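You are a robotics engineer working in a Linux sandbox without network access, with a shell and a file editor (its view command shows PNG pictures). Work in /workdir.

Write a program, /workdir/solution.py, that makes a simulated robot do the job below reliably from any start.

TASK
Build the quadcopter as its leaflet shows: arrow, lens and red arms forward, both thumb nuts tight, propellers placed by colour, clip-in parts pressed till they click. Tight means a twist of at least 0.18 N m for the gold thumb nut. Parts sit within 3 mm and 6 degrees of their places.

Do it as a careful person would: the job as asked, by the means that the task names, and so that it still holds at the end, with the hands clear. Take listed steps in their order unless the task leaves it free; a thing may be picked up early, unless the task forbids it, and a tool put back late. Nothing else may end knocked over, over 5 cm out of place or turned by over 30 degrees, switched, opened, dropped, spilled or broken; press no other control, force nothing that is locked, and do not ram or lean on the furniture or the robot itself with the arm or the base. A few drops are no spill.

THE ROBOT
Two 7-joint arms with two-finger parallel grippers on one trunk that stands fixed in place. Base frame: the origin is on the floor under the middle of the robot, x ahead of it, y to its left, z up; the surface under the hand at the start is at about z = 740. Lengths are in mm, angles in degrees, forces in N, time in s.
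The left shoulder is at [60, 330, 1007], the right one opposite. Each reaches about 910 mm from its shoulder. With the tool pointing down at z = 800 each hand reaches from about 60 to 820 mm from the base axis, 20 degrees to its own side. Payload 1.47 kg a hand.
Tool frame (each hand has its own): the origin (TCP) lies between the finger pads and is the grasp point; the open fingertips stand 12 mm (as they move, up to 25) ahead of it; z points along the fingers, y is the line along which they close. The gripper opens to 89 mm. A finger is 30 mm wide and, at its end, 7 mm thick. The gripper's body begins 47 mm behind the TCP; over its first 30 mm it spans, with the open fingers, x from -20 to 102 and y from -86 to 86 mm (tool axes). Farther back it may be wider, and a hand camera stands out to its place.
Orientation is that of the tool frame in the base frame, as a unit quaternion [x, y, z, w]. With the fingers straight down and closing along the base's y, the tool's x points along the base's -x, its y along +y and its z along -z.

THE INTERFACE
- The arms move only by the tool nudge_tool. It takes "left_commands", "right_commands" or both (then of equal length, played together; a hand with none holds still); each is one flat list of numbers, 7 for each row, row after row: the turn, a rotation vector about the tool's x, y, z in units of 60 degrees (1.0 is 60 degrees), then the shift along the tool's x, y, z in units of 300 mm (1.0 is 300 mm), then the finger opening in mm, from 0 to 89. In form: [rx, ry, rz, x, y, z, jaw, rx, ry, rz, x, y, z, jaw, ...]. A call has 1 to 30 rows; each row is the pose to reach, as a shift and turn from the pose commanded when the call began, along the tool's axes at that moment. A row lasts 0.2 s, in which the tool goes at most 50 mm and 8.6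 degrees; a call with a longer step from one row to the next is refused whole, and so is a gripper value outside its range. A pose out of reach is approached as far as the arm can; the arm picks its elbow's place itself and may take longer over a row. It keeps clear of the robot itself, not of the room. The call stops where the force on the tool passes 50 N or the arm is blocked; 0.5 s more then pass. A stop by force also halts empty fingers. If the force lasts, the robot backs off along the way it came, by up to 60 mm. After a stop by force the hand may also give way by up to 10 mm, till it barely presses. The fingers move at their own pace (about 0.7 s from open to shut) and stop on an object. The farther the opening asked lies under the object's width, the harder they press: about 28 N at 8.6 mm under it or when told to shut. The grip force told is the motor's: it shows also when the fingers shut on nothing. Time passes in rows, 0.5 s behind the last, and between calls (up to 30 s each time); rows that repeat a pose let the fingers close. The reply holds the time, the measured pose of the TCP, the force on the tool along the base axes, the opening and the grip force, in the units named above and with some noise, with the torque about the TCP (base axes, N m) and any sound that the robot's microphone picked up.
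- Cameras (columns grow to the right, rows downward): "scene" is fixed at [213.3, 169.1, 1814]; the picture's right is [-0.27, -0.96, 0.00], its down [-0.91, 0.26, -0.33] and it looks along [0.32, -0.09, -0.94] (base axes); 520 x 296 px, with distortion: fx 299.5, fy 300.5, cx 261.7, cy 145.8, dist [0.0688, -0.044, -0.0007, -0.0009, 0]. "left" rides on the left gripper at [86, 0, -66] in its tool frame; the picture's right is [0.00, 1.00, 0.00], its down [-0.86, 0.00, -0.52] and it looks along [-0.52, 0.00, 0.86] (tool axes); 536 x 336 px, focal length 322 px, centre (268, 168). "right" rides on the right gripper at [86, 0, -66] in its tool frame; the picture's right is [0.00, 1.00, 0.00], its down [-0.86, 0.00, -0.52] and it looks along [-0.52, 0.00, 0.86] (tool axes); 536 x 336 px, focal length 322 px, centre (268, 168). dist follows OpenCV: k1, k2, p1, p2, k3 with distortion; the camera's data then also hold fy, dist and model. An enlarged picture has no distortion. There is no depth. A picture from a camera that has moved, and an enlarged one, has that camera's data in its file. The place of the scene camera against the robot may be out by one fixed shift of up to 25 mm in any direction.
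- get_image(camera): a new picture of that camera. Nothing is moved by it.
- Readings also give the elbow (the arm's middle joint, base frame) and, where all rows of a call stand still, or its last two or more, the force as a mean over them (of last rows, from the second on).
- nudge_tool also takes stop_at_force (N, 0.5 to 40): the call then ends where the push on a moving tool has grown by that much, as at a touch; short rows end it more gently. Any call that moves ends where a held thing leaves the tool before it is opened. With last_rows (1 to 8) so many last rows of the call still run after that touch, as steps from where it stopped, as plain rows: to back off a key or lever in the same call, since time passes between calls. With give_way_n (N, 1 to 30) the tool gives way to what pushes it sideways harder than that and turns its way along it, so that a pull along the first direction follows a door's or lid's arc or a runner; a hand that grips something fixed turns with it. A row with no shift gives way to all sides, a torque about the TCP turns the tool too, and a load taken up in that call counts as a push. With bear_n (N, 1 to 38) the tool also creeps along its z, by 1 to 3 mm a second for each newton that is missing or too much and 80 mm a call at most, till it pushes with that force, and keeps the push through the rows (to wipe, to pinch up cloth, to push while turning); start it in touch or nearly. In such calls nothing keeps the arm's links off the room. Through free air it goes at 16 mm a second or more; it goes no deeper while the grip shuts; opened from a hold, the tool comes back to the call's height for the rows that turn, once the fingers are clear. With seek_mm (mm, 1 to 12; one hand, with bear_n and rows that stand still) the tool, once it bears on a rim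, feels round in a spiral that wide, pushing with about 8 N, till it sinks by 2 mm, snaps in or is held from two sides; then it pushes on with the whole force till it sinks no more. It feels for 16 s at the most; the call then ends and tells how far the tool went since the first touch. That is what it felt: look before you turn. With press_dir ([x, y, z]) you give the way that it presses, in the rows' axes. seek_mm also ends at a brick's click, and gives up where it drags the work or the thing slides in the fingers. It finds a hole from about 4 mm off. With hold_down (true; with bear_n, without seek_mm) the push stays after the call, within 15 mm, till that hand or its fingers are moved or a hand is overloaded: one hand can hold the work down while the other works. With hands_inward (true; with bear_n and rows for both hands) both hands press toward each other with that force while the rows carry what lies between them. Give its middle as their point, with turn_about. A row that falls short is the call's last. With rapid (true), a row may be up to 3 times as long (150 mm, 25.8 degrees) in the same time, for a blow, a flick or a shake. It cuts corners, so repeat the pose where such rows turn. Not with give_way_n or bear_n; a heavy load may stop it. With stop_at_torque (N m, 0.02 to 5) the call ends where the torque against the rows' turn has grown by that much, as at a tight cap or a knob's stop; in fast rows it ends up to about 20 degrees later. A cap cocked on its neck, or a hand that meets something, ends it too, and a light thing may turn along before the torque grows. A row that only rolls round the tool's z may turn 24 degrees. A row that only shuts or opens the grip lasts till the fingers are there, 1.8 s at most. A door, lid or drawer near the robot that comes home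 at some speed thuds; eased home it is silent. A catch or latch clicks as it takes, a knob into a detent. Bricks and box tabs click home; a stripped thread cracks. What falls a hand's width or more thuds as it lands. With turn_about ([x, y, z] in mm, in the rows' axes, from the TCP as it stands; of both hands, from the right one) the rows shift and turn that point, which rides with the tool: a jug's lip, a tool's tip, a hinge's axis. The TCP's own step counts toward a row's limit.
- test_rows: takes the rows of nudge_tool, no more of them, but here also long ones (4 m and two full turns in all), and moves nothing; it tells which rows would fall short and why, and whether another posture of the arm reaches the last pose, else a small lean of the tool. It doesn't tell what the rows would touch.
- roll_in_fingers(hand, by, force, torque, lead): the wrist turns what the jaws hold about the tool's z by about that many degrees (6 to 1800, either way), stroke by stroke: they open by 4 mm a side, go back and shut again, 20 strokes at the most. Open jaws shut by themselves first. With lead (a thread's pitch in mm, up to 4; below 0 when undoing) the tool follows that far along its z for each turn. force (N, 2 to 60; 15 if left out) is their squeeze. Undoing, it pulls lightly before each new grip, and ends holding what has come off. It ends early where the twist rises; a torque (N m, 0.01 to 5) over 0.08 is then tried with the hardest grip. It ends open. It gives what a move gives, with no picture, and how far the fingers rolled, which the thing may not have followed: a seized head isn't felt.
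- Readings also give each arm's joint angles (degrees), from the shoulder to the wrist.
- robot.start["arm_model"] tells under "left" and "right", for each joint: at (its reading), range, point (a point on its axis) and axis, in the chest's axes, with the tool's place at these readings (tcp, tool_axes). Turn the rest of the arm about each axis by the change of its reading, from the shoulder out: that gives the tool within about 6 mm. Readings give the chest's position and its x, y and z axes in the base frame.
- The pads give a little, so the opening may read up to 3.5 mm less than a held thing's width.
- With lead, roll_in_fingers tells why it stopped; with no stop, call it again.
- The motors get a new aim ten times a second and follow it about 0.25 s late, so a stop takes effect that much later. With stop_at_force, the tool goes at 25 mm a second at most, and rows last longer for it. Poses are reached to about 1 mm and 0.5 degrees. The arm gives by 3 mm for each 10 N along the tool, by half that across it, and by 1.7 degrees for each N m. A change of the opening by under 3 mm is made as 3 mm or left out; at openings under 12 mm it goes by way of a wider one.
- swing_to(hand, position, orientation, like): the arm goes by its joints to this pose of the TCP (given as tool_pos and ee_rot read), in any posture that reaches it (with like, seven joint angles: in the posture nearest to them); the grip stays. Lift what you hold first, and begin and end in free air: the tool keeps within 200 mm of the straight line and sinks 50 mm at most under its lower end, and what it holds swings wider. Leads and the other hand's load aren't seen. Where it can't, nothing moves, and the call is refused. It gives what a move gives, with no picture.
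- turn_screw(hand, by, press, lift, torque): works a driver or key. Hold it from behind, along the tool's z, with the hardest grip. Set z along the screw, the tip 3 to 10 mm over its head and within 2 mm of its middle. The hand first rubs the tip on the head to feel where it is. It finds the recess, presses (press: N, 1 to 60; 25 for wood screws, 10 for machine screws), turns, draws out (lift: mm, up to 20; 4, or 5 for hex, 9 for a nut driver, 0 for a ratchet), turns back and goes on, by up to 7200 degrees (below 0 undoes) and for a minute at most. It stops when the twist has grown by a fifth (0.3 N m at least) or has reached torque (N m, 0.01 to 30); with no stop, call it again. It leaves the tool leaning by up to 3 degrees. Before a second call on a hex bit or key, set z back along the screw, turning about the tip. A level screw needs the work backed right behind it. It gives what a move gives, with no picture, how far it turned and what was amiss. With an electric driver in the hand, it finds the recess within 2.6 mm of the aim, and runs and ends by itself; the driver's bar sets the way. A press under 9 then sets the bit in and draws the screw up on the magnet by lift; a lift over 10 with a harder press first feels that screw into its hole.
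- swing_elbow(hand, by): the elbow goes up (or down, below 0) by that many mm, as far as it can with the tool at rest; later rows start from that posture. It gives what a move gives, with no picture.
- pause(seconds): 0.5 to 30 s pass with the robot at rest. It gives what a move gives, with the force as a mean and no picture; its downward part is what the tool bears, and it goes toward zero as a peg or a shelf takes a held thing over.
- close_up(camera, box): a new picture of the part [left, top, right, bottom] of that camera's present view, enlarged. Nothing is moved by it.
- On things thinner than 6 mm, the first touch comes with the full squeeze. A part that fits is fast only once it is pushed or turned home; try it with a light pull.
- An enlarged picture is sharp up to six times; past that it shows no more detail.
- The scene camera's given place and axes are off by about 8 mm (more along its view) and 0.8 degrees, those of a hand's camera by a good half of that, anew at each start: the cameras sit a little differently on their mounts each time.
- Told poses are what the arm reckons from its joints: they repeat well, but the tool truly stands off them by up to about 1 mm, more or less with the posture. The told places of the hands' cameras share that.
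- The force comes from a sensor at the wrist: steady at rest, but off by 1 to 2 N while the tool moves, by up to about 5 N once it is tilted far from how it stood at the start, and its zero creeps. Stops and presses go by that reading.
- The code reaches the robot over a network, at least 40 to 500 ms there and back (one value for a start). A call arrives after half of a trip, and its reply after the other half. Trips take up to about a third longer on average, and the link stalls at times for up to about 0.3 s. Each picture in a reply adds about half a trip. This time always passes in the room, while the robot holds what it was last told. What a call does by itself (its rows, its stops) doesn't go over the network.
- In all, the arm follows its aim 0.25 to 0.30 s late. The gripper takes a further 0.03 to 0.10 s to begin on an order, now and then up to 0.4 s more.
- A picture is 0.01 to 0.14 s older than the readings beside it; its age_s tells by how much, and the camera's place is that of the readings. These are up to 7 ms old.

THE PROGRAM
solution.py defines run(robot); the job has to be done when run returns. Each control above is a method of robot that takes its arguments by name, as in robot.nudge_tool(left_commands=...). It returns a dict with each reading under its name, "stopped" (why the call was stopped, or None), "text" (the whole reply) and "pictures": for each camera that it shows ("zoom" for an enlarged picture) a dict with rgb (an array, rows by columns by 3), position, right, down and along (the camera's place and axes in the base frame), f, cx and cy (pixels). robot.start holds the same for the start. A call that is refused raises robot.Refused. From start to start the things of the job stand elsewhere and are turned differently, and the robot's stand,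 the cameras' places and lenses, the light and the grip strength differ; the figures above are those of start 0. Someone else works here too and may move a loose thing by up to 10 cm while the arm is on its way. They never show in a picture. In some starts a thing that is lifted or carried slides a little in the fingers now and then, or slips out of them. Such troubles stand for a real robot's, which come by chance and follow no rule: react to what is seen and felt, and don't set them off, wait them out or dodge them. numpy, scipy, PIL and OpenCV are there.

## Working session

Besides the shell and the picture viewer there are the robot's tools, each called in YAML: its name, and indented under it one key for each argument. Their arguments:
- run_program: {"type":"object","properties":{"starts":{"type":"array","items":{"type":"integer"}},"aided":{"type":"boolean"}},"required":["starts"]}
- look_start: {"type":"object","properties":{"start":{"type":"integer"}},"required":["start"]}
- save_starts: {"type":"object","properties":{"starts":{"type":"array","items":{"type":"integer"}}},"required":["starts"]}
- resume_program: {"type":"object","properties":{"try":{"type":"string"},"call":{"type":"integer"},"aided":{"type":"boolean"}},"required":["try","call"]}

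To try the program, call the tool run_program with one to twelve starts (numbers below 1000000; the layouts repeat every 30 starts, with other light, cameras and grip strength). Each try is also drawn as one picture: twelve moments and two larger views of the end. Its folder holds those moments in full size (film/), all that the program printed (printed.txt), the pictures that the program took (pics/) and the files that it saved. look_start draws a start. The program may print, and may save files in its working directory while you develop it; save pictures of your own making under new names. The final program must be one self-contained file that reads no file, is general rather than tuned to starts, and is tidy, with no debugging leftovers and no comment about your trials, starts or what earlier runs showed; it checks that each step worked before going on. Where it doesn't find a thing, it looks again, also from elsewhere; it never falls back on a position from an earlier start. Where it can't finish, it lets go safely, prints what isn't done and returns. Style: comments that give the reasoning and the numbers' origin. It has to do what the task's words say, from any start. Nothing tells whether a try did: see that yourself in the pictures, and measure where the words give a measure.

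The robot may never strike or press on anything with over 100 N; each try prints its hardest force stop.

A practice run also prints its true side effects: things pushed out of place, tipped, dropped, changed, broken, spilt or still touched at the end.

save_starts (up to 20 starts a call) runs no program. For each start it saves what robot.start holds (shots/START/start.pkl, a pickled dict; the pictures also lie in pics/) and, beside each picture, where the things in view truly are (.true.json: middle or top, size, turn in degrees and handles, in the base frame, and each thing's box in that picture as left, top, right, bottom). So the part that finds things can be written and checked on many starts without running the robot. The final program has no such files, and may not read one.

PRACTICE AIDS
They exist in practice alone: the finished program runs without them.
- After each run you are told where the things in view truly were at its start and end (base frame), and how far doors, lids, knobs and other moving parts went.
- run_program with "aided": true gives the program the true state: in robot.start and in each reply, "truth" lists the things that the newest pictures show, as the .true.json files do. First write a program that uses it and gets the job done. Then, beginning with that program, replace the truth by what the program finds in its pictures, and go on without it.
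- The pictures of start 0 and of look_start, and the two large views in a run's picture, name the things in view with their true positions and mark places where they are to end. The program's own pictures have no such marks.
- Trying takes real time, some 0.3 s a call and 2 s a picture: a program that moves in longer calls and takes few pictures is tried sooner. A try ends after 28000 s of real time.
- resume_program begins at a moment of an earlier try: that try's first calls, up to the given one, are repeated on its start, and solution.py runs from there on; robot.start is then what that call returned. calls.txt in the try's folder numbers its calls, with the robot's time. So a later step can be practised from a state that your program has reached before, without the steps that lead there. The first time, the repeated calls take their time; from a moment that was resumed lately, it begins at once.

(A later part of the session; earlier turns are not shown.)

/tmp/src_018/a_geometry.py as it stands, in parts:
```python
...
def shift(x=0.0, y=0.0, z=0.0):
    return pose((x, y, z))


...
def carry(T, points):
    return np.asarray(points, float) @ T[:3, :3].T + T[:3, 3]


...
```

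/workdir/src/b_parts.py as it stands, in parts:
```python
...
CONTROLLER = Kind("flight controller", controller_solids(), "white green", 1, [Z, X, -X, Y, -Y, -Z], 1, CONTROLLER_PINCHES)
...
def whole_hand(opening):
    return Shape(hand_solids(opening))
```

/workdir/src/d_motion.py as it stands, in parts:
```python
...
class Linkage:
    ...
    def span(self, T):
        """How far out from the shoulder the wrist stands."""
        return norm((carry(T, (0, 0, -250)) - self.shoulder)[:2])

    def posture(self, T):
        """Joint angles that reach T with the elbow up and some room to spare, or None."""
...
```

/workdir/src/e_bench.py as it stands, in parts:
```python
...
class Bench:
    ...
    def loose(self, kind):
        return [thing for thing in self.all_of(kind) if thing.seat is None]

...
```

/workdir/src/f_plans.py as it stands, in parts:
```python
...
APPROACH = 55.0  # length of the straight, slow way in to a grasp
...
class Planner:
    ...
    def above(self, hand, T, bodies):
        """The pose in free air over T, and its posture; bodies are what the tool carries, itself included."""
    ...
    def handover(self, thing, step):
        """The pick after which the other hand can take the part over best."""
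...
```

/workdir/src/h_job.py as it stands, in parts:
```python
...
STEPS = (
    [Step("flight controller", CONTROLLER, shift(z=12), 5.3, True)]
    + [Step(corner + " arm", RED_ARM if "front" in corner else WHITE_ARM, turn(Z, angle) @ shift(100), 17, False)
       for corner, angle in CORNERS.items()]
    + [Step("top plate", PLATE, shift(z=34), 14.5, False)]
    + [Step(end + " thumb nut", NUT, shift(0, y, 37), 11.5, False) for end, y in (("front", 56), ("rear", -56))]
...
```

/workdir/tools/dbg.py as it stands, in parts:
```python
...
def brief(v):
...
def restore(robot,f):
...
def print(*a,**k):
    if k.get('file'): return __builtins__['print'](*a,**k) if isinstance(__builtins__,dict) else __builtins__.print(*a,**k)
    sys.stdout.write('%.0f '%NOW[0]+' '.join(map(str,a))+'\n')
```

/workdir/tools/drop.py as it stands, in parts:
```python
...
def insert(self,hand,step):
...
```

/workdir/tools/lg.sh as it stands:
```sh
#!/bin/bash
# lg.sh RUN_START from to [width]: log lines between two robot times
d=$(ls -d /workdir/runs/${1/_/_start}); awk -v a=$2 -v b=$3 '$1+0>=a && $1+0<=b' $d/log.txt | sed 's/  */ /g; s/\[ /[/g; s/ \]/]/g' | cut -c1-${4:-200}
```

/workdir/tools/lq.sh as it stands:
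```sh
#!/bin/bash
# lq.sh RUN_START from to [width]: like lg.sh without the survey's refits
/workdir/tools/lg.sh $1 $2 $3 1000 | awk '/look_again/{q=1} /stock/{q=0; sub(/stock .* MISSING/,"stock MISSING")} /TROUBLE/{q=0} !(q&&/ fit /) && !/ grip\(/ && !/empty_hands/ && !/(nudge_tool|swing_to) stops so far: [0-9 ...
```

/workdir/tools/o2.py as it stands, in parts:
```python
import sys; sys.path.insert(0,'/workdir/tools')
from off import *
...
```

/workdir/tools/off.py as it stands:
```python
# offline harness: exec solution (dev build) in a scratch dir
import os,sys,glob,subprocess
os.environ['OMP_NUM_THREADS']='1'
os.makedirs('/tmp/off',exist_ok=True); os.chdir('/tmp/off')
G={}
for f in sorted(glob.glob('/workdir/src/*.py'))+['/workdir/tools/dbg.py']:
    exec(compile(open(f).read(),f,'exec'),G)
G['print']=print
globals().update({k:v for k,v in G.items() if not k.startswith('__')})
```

View /workdir/view/m1.png

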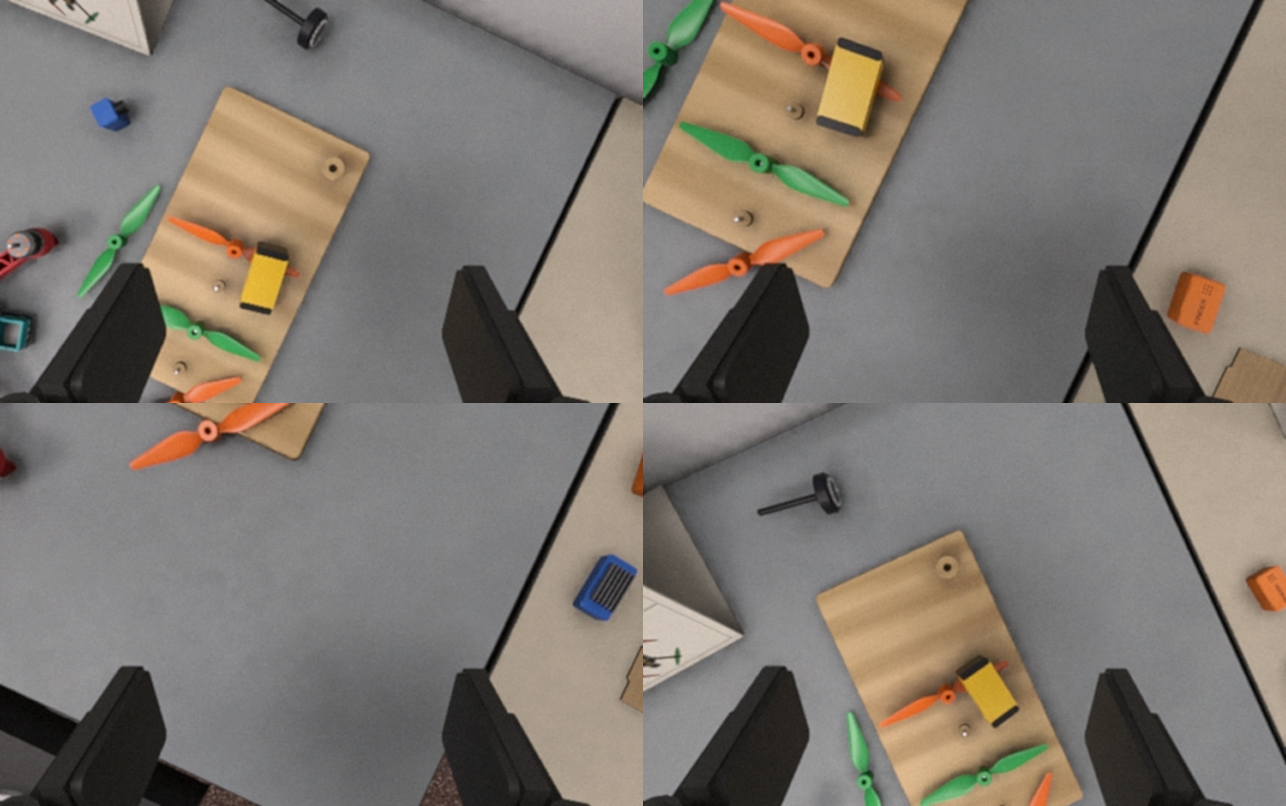

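View /workdir/view/m.png

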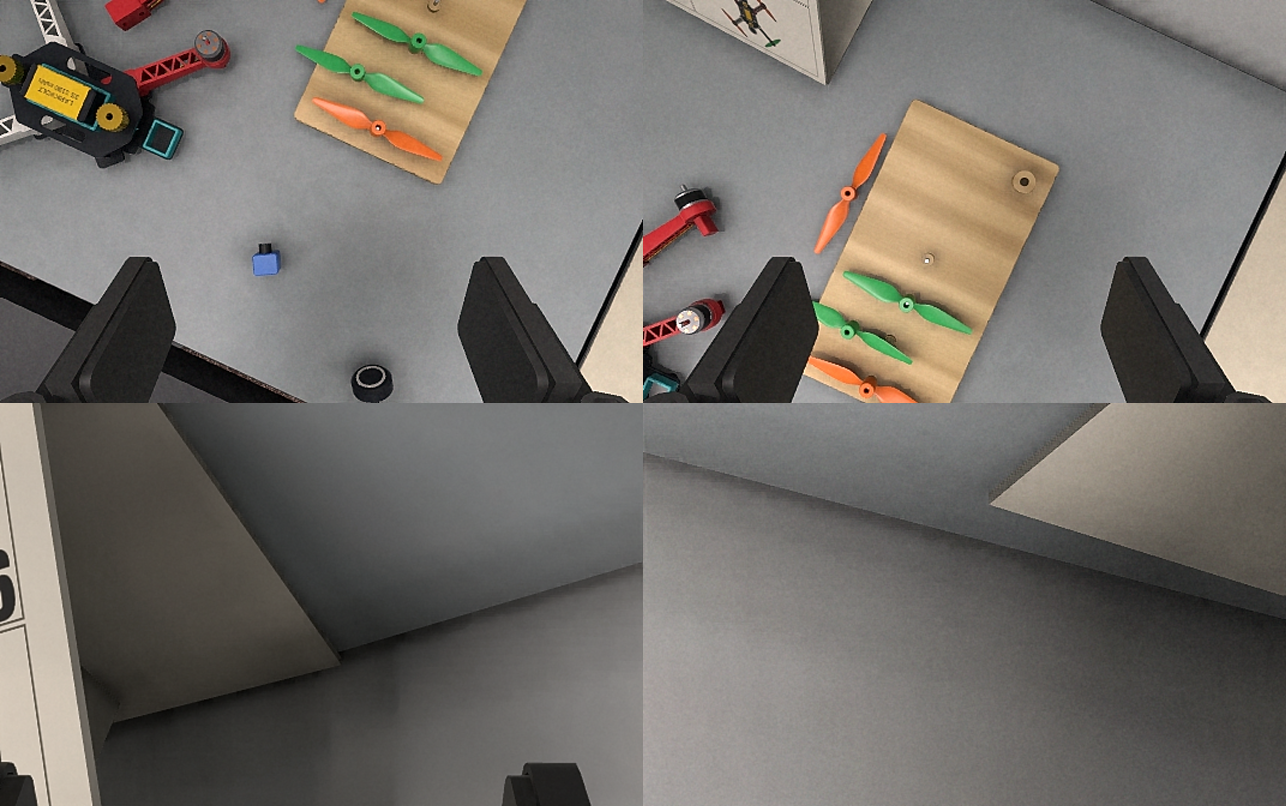

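```bash
cd /workdir; grep -h "stock" runs/028_start188/log.txt | grep -o "^ *[0-9]* \|flight controller \[[^]]*\][0-9.]*" | paste -sd' ' | cut -c1-600; grep -h "stock" runs/028_start181/log.txt | grep -o "^ *1[56][0-9]* \|GPS mast \[[^]]*\][0-9.]*" | paste -sd' ' | tail -c 400; echo; grep -n "PUSH\|insert(" runs/028_start184/log.txt | head -12 | cut -c1-200; echo; grep -n "no place" runs/028_start186/log.txt | head -3; tools/lq.sh 028_186 2150 2500 200 | grep -v " fit " | head -30
```

```text
  24    57  flight controller [ 423. -290.  749.]0.78  151  flight controller [605. 497. 756.]0.57  181   191   224   246  flight controller [582. 441. 751.]0.42  275   285   319   366   378   410  flight controller [549. 454. 759.]0.41  547   560   593  flight controller [188.  -2. 754.]0.47  678  flight controller [188.  -2. 754.]0.47  763  flight controller [188.  -2. 754.]0.47  775  flight controller [188.  -2. 754.]0.47  874  flight controller [188.  -2. 754.]0.47  981  flight controller [188.  -2. 754.]0.47 1100  flight controller [188.  -2. 754.]0.47 1202  flight controller [188.  -2. 7
859. -474.  757.]1.00 GPS mast [ 859. -474.  757.]1.00 GPS mast [ 859. -474.  757.]1.00 GPS mast [ 859. -474.  757.]1.00 GPS mast [ 859. -474.  757.]1.00 GPS mast [ 859. -474.  757.]1.00 GPS mast [ 859. -474.  757.]1.00 GPS mast [ 859. -474.  757.]1.00 GPS mast [ 859. -474.  757.]1.00 1560  GPS mast [941. 231. 762.]0.71 1594  GPS mast [ 989. -205.  756.]0.59 1624  GPS mast [ 226. -510.  748.]0.83

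64: 229  insert(right, flight controller) #135
81: 255   PUSH 11.0:0 5.5:1 5.4:3 5.4:8 5.2:9 2.7:0 2.7:0 2.6:2 2.5:7 2.4:10 2.3:14 2.3:16 2.2:19 2.2:23 2.2:24 2.2:29 2.2:31 2.2:34 2.1:37  [-6.7 -5.  37. ]
103: 278   PUSH 34.2:0 3.4:1 3.3:5 3.3:7 3.2:9 3.1:14 3.0:16 2.1:19 CLICK [-3.7 -3.2 18.6]
168: 336  insert(left, front right arm) #218
179: 349   PUSH 21.9:0 -0.1:1 -0.2:3 -0.2:7 -0.2:8 -0.3:11  [-1.1  1.7 11.3]
280: 450  insert(right, front left arm) #298
290: 462   PUSH 23.0:0 0.9:0 0.8:2 0.6:7 0.6:9  [-2.  -1.1  9.1]
356: 524  insert(left, rear left arm) #351
367: 536   PUSH 21.7:0 17.8:1 17.9:3 17.8:7 17.8:8 17.7:11  [-1.8  2.  11.4]
378: 546   PUSH 22.0:0 0.2:1 0.1:3 -0.0:7 -0.0:8 -0.0:12  [-2.4  1.7 11.9]
642: 850  insert(left, top plate) #564
658: 865   PUSH 18.9:0 14.4:0 14.3:2 13.8:4 13.4:5 12.3:7 11.4:7 10.3:9 8.7:8 7.4:9 6.7:10  [ 0.2 -0.6  9.5]

1185:2676  TROUBLE there is no place to put the green propeller down in empty_hands 
1187:2676  TROUBLE there is no place to put the green propeller down in empty_hands 
1189:2676  TROUBLE there is no place to put the green propeller down in empty_hands 
2166 stock MISSING []
2166 mount(rear left propeller) #1403
2166 locate(orange propeller@[631.2 -256.8 748.3] y62 t3, right) #1403
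2174 recognise orange propeller ('0.96/616', '[631.6 -257.1 746.8] y62 t0')
2174 take(Pick(right w16 mid[0. 0. 7.3] lean0 inpart0 roll55 spare8 cost1.3), [2]) #1407
2184 insert(right, rear left propeller) #1415
2201 #1428 nudge_tool heard: snap F [-2.4 -1.6 15.1] open 15.9
2201 PUSH 13.9:0 1.0:1 0.9:2 0.8:6 0.7:7 0.6:9 0.8:11 0.7:13 0.6:15 -0.7:17 CLICK [-3.3 -3.3 16.6]
2205 mount(front left propeller) #1431
2205 locate(green propeller@[602.2 -203.5 739.5] y170 t1, right) #1431
2211 recognise green propeller ('0.97/617', '[604.1 -201.5 740.1] y170 t1')
2211 take(Pick(right w16 mid[0. 0. 7.3] lean1 inpart0 roll-23 spare8 cost1.0), [2]) #1435
2223 DROP front left propeller [590.1 -170.9 881.6] y22 t179
2223 TROUBLE dropped front left propeller in mount 
2223 look_again() #1444
2243 stock MISSING []
2243 mount(front left propeller) #1458
2243 locate(green propeller@[601.1 -173.1 741.7] y-175 t1, right) #1458
2250 recognise green propeller ('0.97/651', '[601.8 -173.1 739.4] y5 t1')
2250 relay(green propeller@[601.8 -173.1 739.4] y-175 t1) -> Pick(right w16 mid[0. 0. 7.3] lean1 inpart0 roll-11 spare8 cost1.4) 
2250 take(Pick(right w16 mid[0. 0. 7.3] lean1 inpart0 roll-11 spare8 cost1.4), [2]) #1462
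2262 put_down(right, [350. -340. 739.2] y180 t0) #1470
2271 locate(green propeller@[351.1 -340. 739.7] y180 t0, right) #1475
2277 recognise green propeller ('0.97/605', '[350.3 -340. 739.9] y180 t1')
2277 take(Pick(right w16 mid[0. 0. 7.3] lean1 inpart0 roll3 spare8 cost0.8), [2]) #1480
2288 insert(right, front left propeller) #1488
2304 #1500 nudge_tool heard: snap F [-1.1 0.8 11.5] open 15.9
2304 PUSH 15.6:0 0.3:1 0.2:3 0.2:5 0.1:7 -0.1:9 -0.2:11 0.2:14 -0.7:13 CLICK [-1.5 -0.9 13.]
2308 mount(rear right propeller) #1503
2308 locate(green propeller@[556. -326.4 753.9] y90 t2, right) #1503
```

```bash
cd /workdir; tools/lq.sh 028_186 2560 2700 200 | grep -v " fit [^g]" | head -40; echo; tools/lq.sh 028_184 335 362 200; grep -i "dropped" runs/028_start184/*.txt | grep -v "Trouble\|TROUBLE" | cut -c1-400; ls runs/028_start184 | grep -v "pkl"
```

```text
2561 locate(green propeller@[390.4 392.8 748.] y180 t90, left) #1676
2567 fit green propeller [516, 517] 0.86/518 d[-2.1 1.8 1.4] r[6.9 -0. -0.8] 
2567 recognise green propeller ('0.87/522', '[392.5 394.3 749.8] y180 t97')
2567 fit green propeller [516, 517] 0.87/521 d[0. -0. -0.] r[0.1 0. 0.] 
2567 fit green propeller [516, 517] 0.78/468 d[0.1 0. -0.] r[-0.1 0. 0.] 
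2567 relay(green propeller@[392.5 394.3 749.8] y180 t97) -> None 
2567 handover -> Pick(left w5 mid[-45. 0. 5.2] lean7 inpart90 roll-16 spare8 cost3.1) 
2567 take(Pick(left w5 mid[-45. 0. 5.2] lean7 inpart90 roll-16 spare8 cost3.1), [2]) #1681
2572 fit green propeller [518] 0.17/45 d[0.3 0.3 1.6] r[-0.4 1.2 -0.] 
2572 TROUBLE the green propeller no longer lies as it did in grip 
2573 look_again() #1685
2590 stock MISSING ['green propeller']
2600 stock MISSING ['green propeller']
2629 stock MISSING []
2629 mount(rear right propeller) #1730
2629 locate(green propeller@[336.4 407.5 750.2] y179 t97, left) #1730
2637 fit green propeller [540, 541] 0.87/565 d[-0.5 -0.6 -0.1] r[0.4 0.1 0.5] 
2637 recognise green propeller ('0.87/565', '[336.9 407.4 749.6] y179 t97')
2637 fit green propeller [540, 541] 0.87/565 d[-0. -0. -0.] r[0. -0. 0.] 
2637 fit green propeller [540, 541] 0.79/511 d[0. 0. 0.] r[-0.2 0. 0.] 
2637 relay(green propeller@[336.9 407.4 749.6] y179 t97) -> None 
2637 handover -> Pick(left w5 mid[-45. 0. 5.2] lean7 inpart90 roll-21 spare8 cost3.1) 
2637 take(Pick(left w5 mid[-45. 0. 5.2] lean7 inpart90 roll-21 spare8 cost3.1), [2]) #1735
2642 fit green propeller [542] 0.89/232 d[0.4 0.6 -0.1] r[-0.2 0.2 0.1] 
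2642 fit green propeller [540, 541, 542] 0.88/800 d[-0.3 -0.6 0.1] r[0.4 -0.1 -0.2] 
2648 fit green propeller [543] 0.83/27 d[0.5 0.1 -0.3] r[2.3 0.1 -0.2] 
2648 hand_over(left, rear right propeller) #1743
2648 meeting -> (0.0, , [540. 140. 999.1] y-0 t58) 
2653 fit green propeller [544] 0.91/28 d[0.6 0.3 1.2] r[1.6 -0.8 -0.4] 
2659 fit green propeller [545] 0.60/160 d[-0.7 2.6 -1.1] r[0.7 -2.3 2.5] 
2669 fit green propeller [546] 0.94/179 d[-0.1 -0.1 0.5] r[0.1 2.7 0.2] 
2669 insert(right, rear right propeller) #1756
2675 fit green propeller [547] 0.89/167 d[-0.1 0. 0.2] r[-0. -0. -0.] 
2675 TROUBLE the quadcopter isn't where it was in insert 

 336 fit red arm [67] 0.90/229 d[0.3 -0.1 1.] r[-0.4 -0.3 -0.3] 
 336 insert(left, front right arm) #218
 341 fit red arm [68] 0.93/236 d[0.2 0.3 0.4] r[0.2 -0.1 0.1] 
 341 fit quad [68] 0.72/301 d[-1.8 -1.1 -0.1] r[0.1 -0.1 -0.2] 
 341 fit hub plate [68] 0.72/302 d[-0. 0. -0.] r[0.1 -0.1 -0.] 
 349 PUSH 21.9:0 -0.1:1 -0.2:3 -0.2:7 -0.2:8 -0.3:11 [-1.1 1.7 11.3]
 355 fit quad [69] 0.67/563 d[-0.6 0.3 -0.4] r[0. -0.1 0.2] 
 355 fit red arm [69] 0.87/325 d[-0.1 -0.4 1.1] r[0.4 0.4 -0.4] 
 355 mount(front left arm) #232
 355 locate(red arm@[333.7 69.5 754.3] y-27 t92, left) #232
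 359 fit red arm [70, 71] 0.85/643 d[0.3 1.1 1.4] r[3.6 0.1 1.6] 
 359 relay(red arm@[334.7 70.6 753.2] y-28 t89) -> None 
 359 handover -> Pick(left w22 mid[-52. 0. 23.] lean2 inpart90 roll16 spare8 cost1.4) 
 359 take(Pick(left w22 mid[-52. 0. 23.] lean2 inpart90 roll16 spare8 cost1.4), [2]) #236
calls.txt
film
film.png
log.txt
pics
printed.txt
solution.py
```

```bash
cd /workdir; tools/lg.sh 028_186 2669 2700 200 | head; ls runs/028_start186/s*.pkl | tail -5; tools/lq.sh 028_184 280 335 200
```

```text
2669 fit green propeller [546] 0.94/179 d[-0.1 -0.1 0.5] r[0.1 2.7 0.2] 
2669 insert(right, rear right propeller) #1756
2675 fit green propeller [547] 0.89/167 d[-0.1 0. 0.2] r[-0. -0. -0.] 
2675 fit quad [547] 0.84/416 d[0.6 0.5 -1.1] r[0.2 0. 0.1] 
2675 fit white arm [547] 0.00/0 d[0. 0. 0.] r[0. 0. 0.] 
2675 TROUBLE the quadcopter isn't where it was in insert 
2675 empty_hands() #1759
2676 TROUBLE there is no place to put the green propeller down in empty_hands 
2676 empty_hands() #1760
2676 TROUBLE there is no place to put the green propeller down in empty_hands 
runs/028_start186/s_look_791.pkl
runs/028_start186/s_look_879.pkl
runs/028_start186/s_look_91.pkl
runs/028_start186/s_look_925.pkl
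runs/028_start186/s_look_982.pkl
 280 mount(front right arm) #178
 280 locate(red arm@[394.7 337.8 733.1] y6 t8, left) #178
 288 fit red arm [54, 55] 0.90/866 d[2.1 1. 4.5] r[3.6 -3.3 -0.1] 
 288 take(Pick(left w18 mid[-16. 0. 27.] lean9 inpart0 roll2 spare8 cost0.5), [2]) #183
 291 fit red arm [56] 0.98/376 d[1. 0.4 0.8] r[-0.1 -0.2 0.] 
 291 fit red arm [54, 55, 56] 0.87/1177 d[-0.9 -0.5 -0.8] r[-0.2 0.2 -0.1] 
 298 fit red arm [57] 0.91/233 d[1.5 0.2 0.2] r[0.3 0.1 -0.2] 
 301 #192 nudge_tool heard: thud | stops so far: 1, the hardest at 50 N F [0.2 -0.1 0.1] open 88.8
 301 DROP front right arm [323.4 -12.9 896.9] y-93 t178
 301 TROUBLE dropped front right arm in mount 
 301 look_again() #192
 317 stock MISSING []
 317 mount(front right arm) #205
 317 locate(red arm@[584.7 319. 745.1] y79 t1, left) #205
 326 fit red arm [64, 65] 0.54/529 d[-0.4 -2.4 -0.7] r[-2.1 0.3 0.4] 
 326 recognise red arm ('0.54/534', '[586.9 318.2 744.4] y79 t1')
 326 take(Pick(left w18 mid[-16. 0. 27.] lean1 inpart0 roll82 spare8 cost0.8), [2]) #210
 329 fit red arm [66] 0.95/364 d[1.4 1.4 0.9] r[0.3 -0.8 -0.2] 
 329 fit red arm [64, 65, 66] 0.58/796 d[-1.4 0.4 -1.4] r[0.7 0.7 -0.] 
```

```bash
cd /workdir; grep -c REFUSED runs/02[0-8]*/log.txt | grep -v ":0"; tools/lq.sh 028_181 0 3000 170 | grep -B2 -A1 "REFUSED" | grep -v " fit " | head -40
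```

```text
runs/028_start181/log.txt:14
runs/028_start184/log.txt:1
runs/028_start186/log.txt:1
runs/028_start188/log.txt:1
 234 handover -> Pick(right w32 mid[0. 0. 5.] lean46 inpart135 roll-96 spare8 cost2.3) 5.4s
 234 take(Pick(right w32 mid[0. 0. 5.] lean46 inpart135 roll-96 spare8 cost2.3), [2]) #126
 259 #128 swing_to REFUSED it found no way there; nothing moved
 262 #130 swing_to REFUSED it found no way there; nothing moved
 269 #133 swing_to REFUSED it found no way there; nothing moved
 269 TROUBLE the right arm found no way in grip 
--
 301 handover -> Pick(right w32 mid[0. 0. 5.] lean48 inpart142 roll-96 spare8 cost2.4) 4.0s
 301 take(Pick(right w32 mid[0. 0. 5.] lean48 inpart142 roll-96 spare8 cost2.4), [2]) #153
 318 #155 swing_to REFUSED it found no way there; nothing moved
 320 #157 swing_to REFUSED it found no way there; nothing moved
 328 #160 swing_to REFUSED it found no way there; nothing moved
 328 TROUBLE the right arm found no way in grip 
--
 359 handover -> Pick(right w32 mid[0. 0. 5.] lean48 inpart142 roll-96 spare8 cost2.5) 4.5s
 359 take(Pick(right w32 mid[0. 0. 5.] lean48 inpart142 roll-96 spare8 cost2.5), [2]) #179
 380 #181 swing_to REFUSED it found no way there; nothing moved
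 382 #183 swing_to REFUSED it found no way there; nothing moved
 388 #186 swing_to REFUSED it found no way there; nothing moved
 388 TROUBLE the right arm found no way in grip 
--
 419 handover -> Pick(right w32 mid[0. 0. 5.] lean48 inpart142 roll-97 spare8 cost2.4) 4.1s
 419 take(Pick(right w32 mid[0. 0. 5.] lean48 inpart142 roll-97 spare8 cost2.4), [2]) #205
 437 #207 swing_to REFUSED it found no way there; nothing moved
 440 #209 swing_to REFUSED it found no way there; nothing moved
 447 #212 swing_to REFUSED it found no way there; nothing moved
 447 TROUBLE the right arm found no way in grip 
--
1995 insert(right, front right propeller) #1156
1995 #1157 swing_to REFUSED it found no way there; nothing moved
--
2555 hand_over(right, rear right propeller) #1509
2555 meeting -> (2.45, , [540. 140. 999.4] y0 t90) 
2555 #1510 swing_to REFUSED it found no way there; nothing moved
```

```bash
cd /workdir; ls runs/028_start181/s00* runs/028_start181/s_look_1[0-9][0-9].pkl; cat > /tmp/a2.py <<'E'
import sys; sys.path.insert(0,'/workdir/tools')
from o2 import *
b=restore(None,sorted(glob.glob('/workdir/runs/028_start181/s00_14*.pkl'))[0])
t=b.bench.loose(CONTROLLER)[0]; step=STEPS[0]; print(brief(t))
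p=b.planner.handover(t,step); print(brief(p))
T=t.T@p.T; h=p.hand
for P in (T,T@shift(z=-APPROACH)):
    print(P[:3,3],P[:3,2],P[:3,0],carry(P,(0,0,-250)),h.arm.posture(P),h.arm.span(P))
    hi=b.planner.above(h,P,[(whole_hand(60),np.eye(4))]); print(hi[0][:3,3],hi[1])
print(h.arm.points)
E
python3 /tmp/a2.py
```

```text
runs/028_start181/s00_121.pkl
runs/028_start181/s00_148.pkl
runs/028_start181/s00_174.pkl
runs/028_start181/s00_200.pkl
runs/028_start181/s00_94.pkl
runs/028_start181/s_look_108.pkl
runs/028_start181/s_look_133.pkl
runs/028_start181/s_look_160.pkl
runs/028_start181/s_look_186.pkl
flight controller@[377.1 193.4 756.7] y14 t89
Pick(right w32 mid[0. 0. 5.] lean46 inpart135 roll-96 spare8 cost2.3)
[364.9 197.4 774.2] [ 0.7 -0.2 -0.7] [ 0.7 -0.2  0.7] [195.5 253.8 949.2] [ 79.1  45.5  -6.9  91.6 -50.2  57.9 126.5] 599.1310452356786
[364.9 197.4 879.6] [ 78.3  34.4  -4.9  92.1 -48.   65.9 118.7]
[327.6 209.8 812.7] [ 0.7 -0.2 -0.7] [ 0.7 -0.2  0.7] [158.2 266.2 987.7] [ 82.3  41.6  -5.5  91.2 -47.7  63.7 125.4] 604.0589697219522
[327.6 209.8 879.6] [ 82.2  35.2  -4.7  90.6 -46.3  68.9 120.4]
[[  60.2 -329.9 1007. ]
 [  60.2 -329.9 1007. ]
 [ -28.5 -159.7 1228.4]
 [  16.1 -170.  1254.1]
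 [ 331.3 -318.8 1296.6]
 [ 331.3 -318.8 1296.6]
 [ 396.5 -357.8 1199.6]]
```

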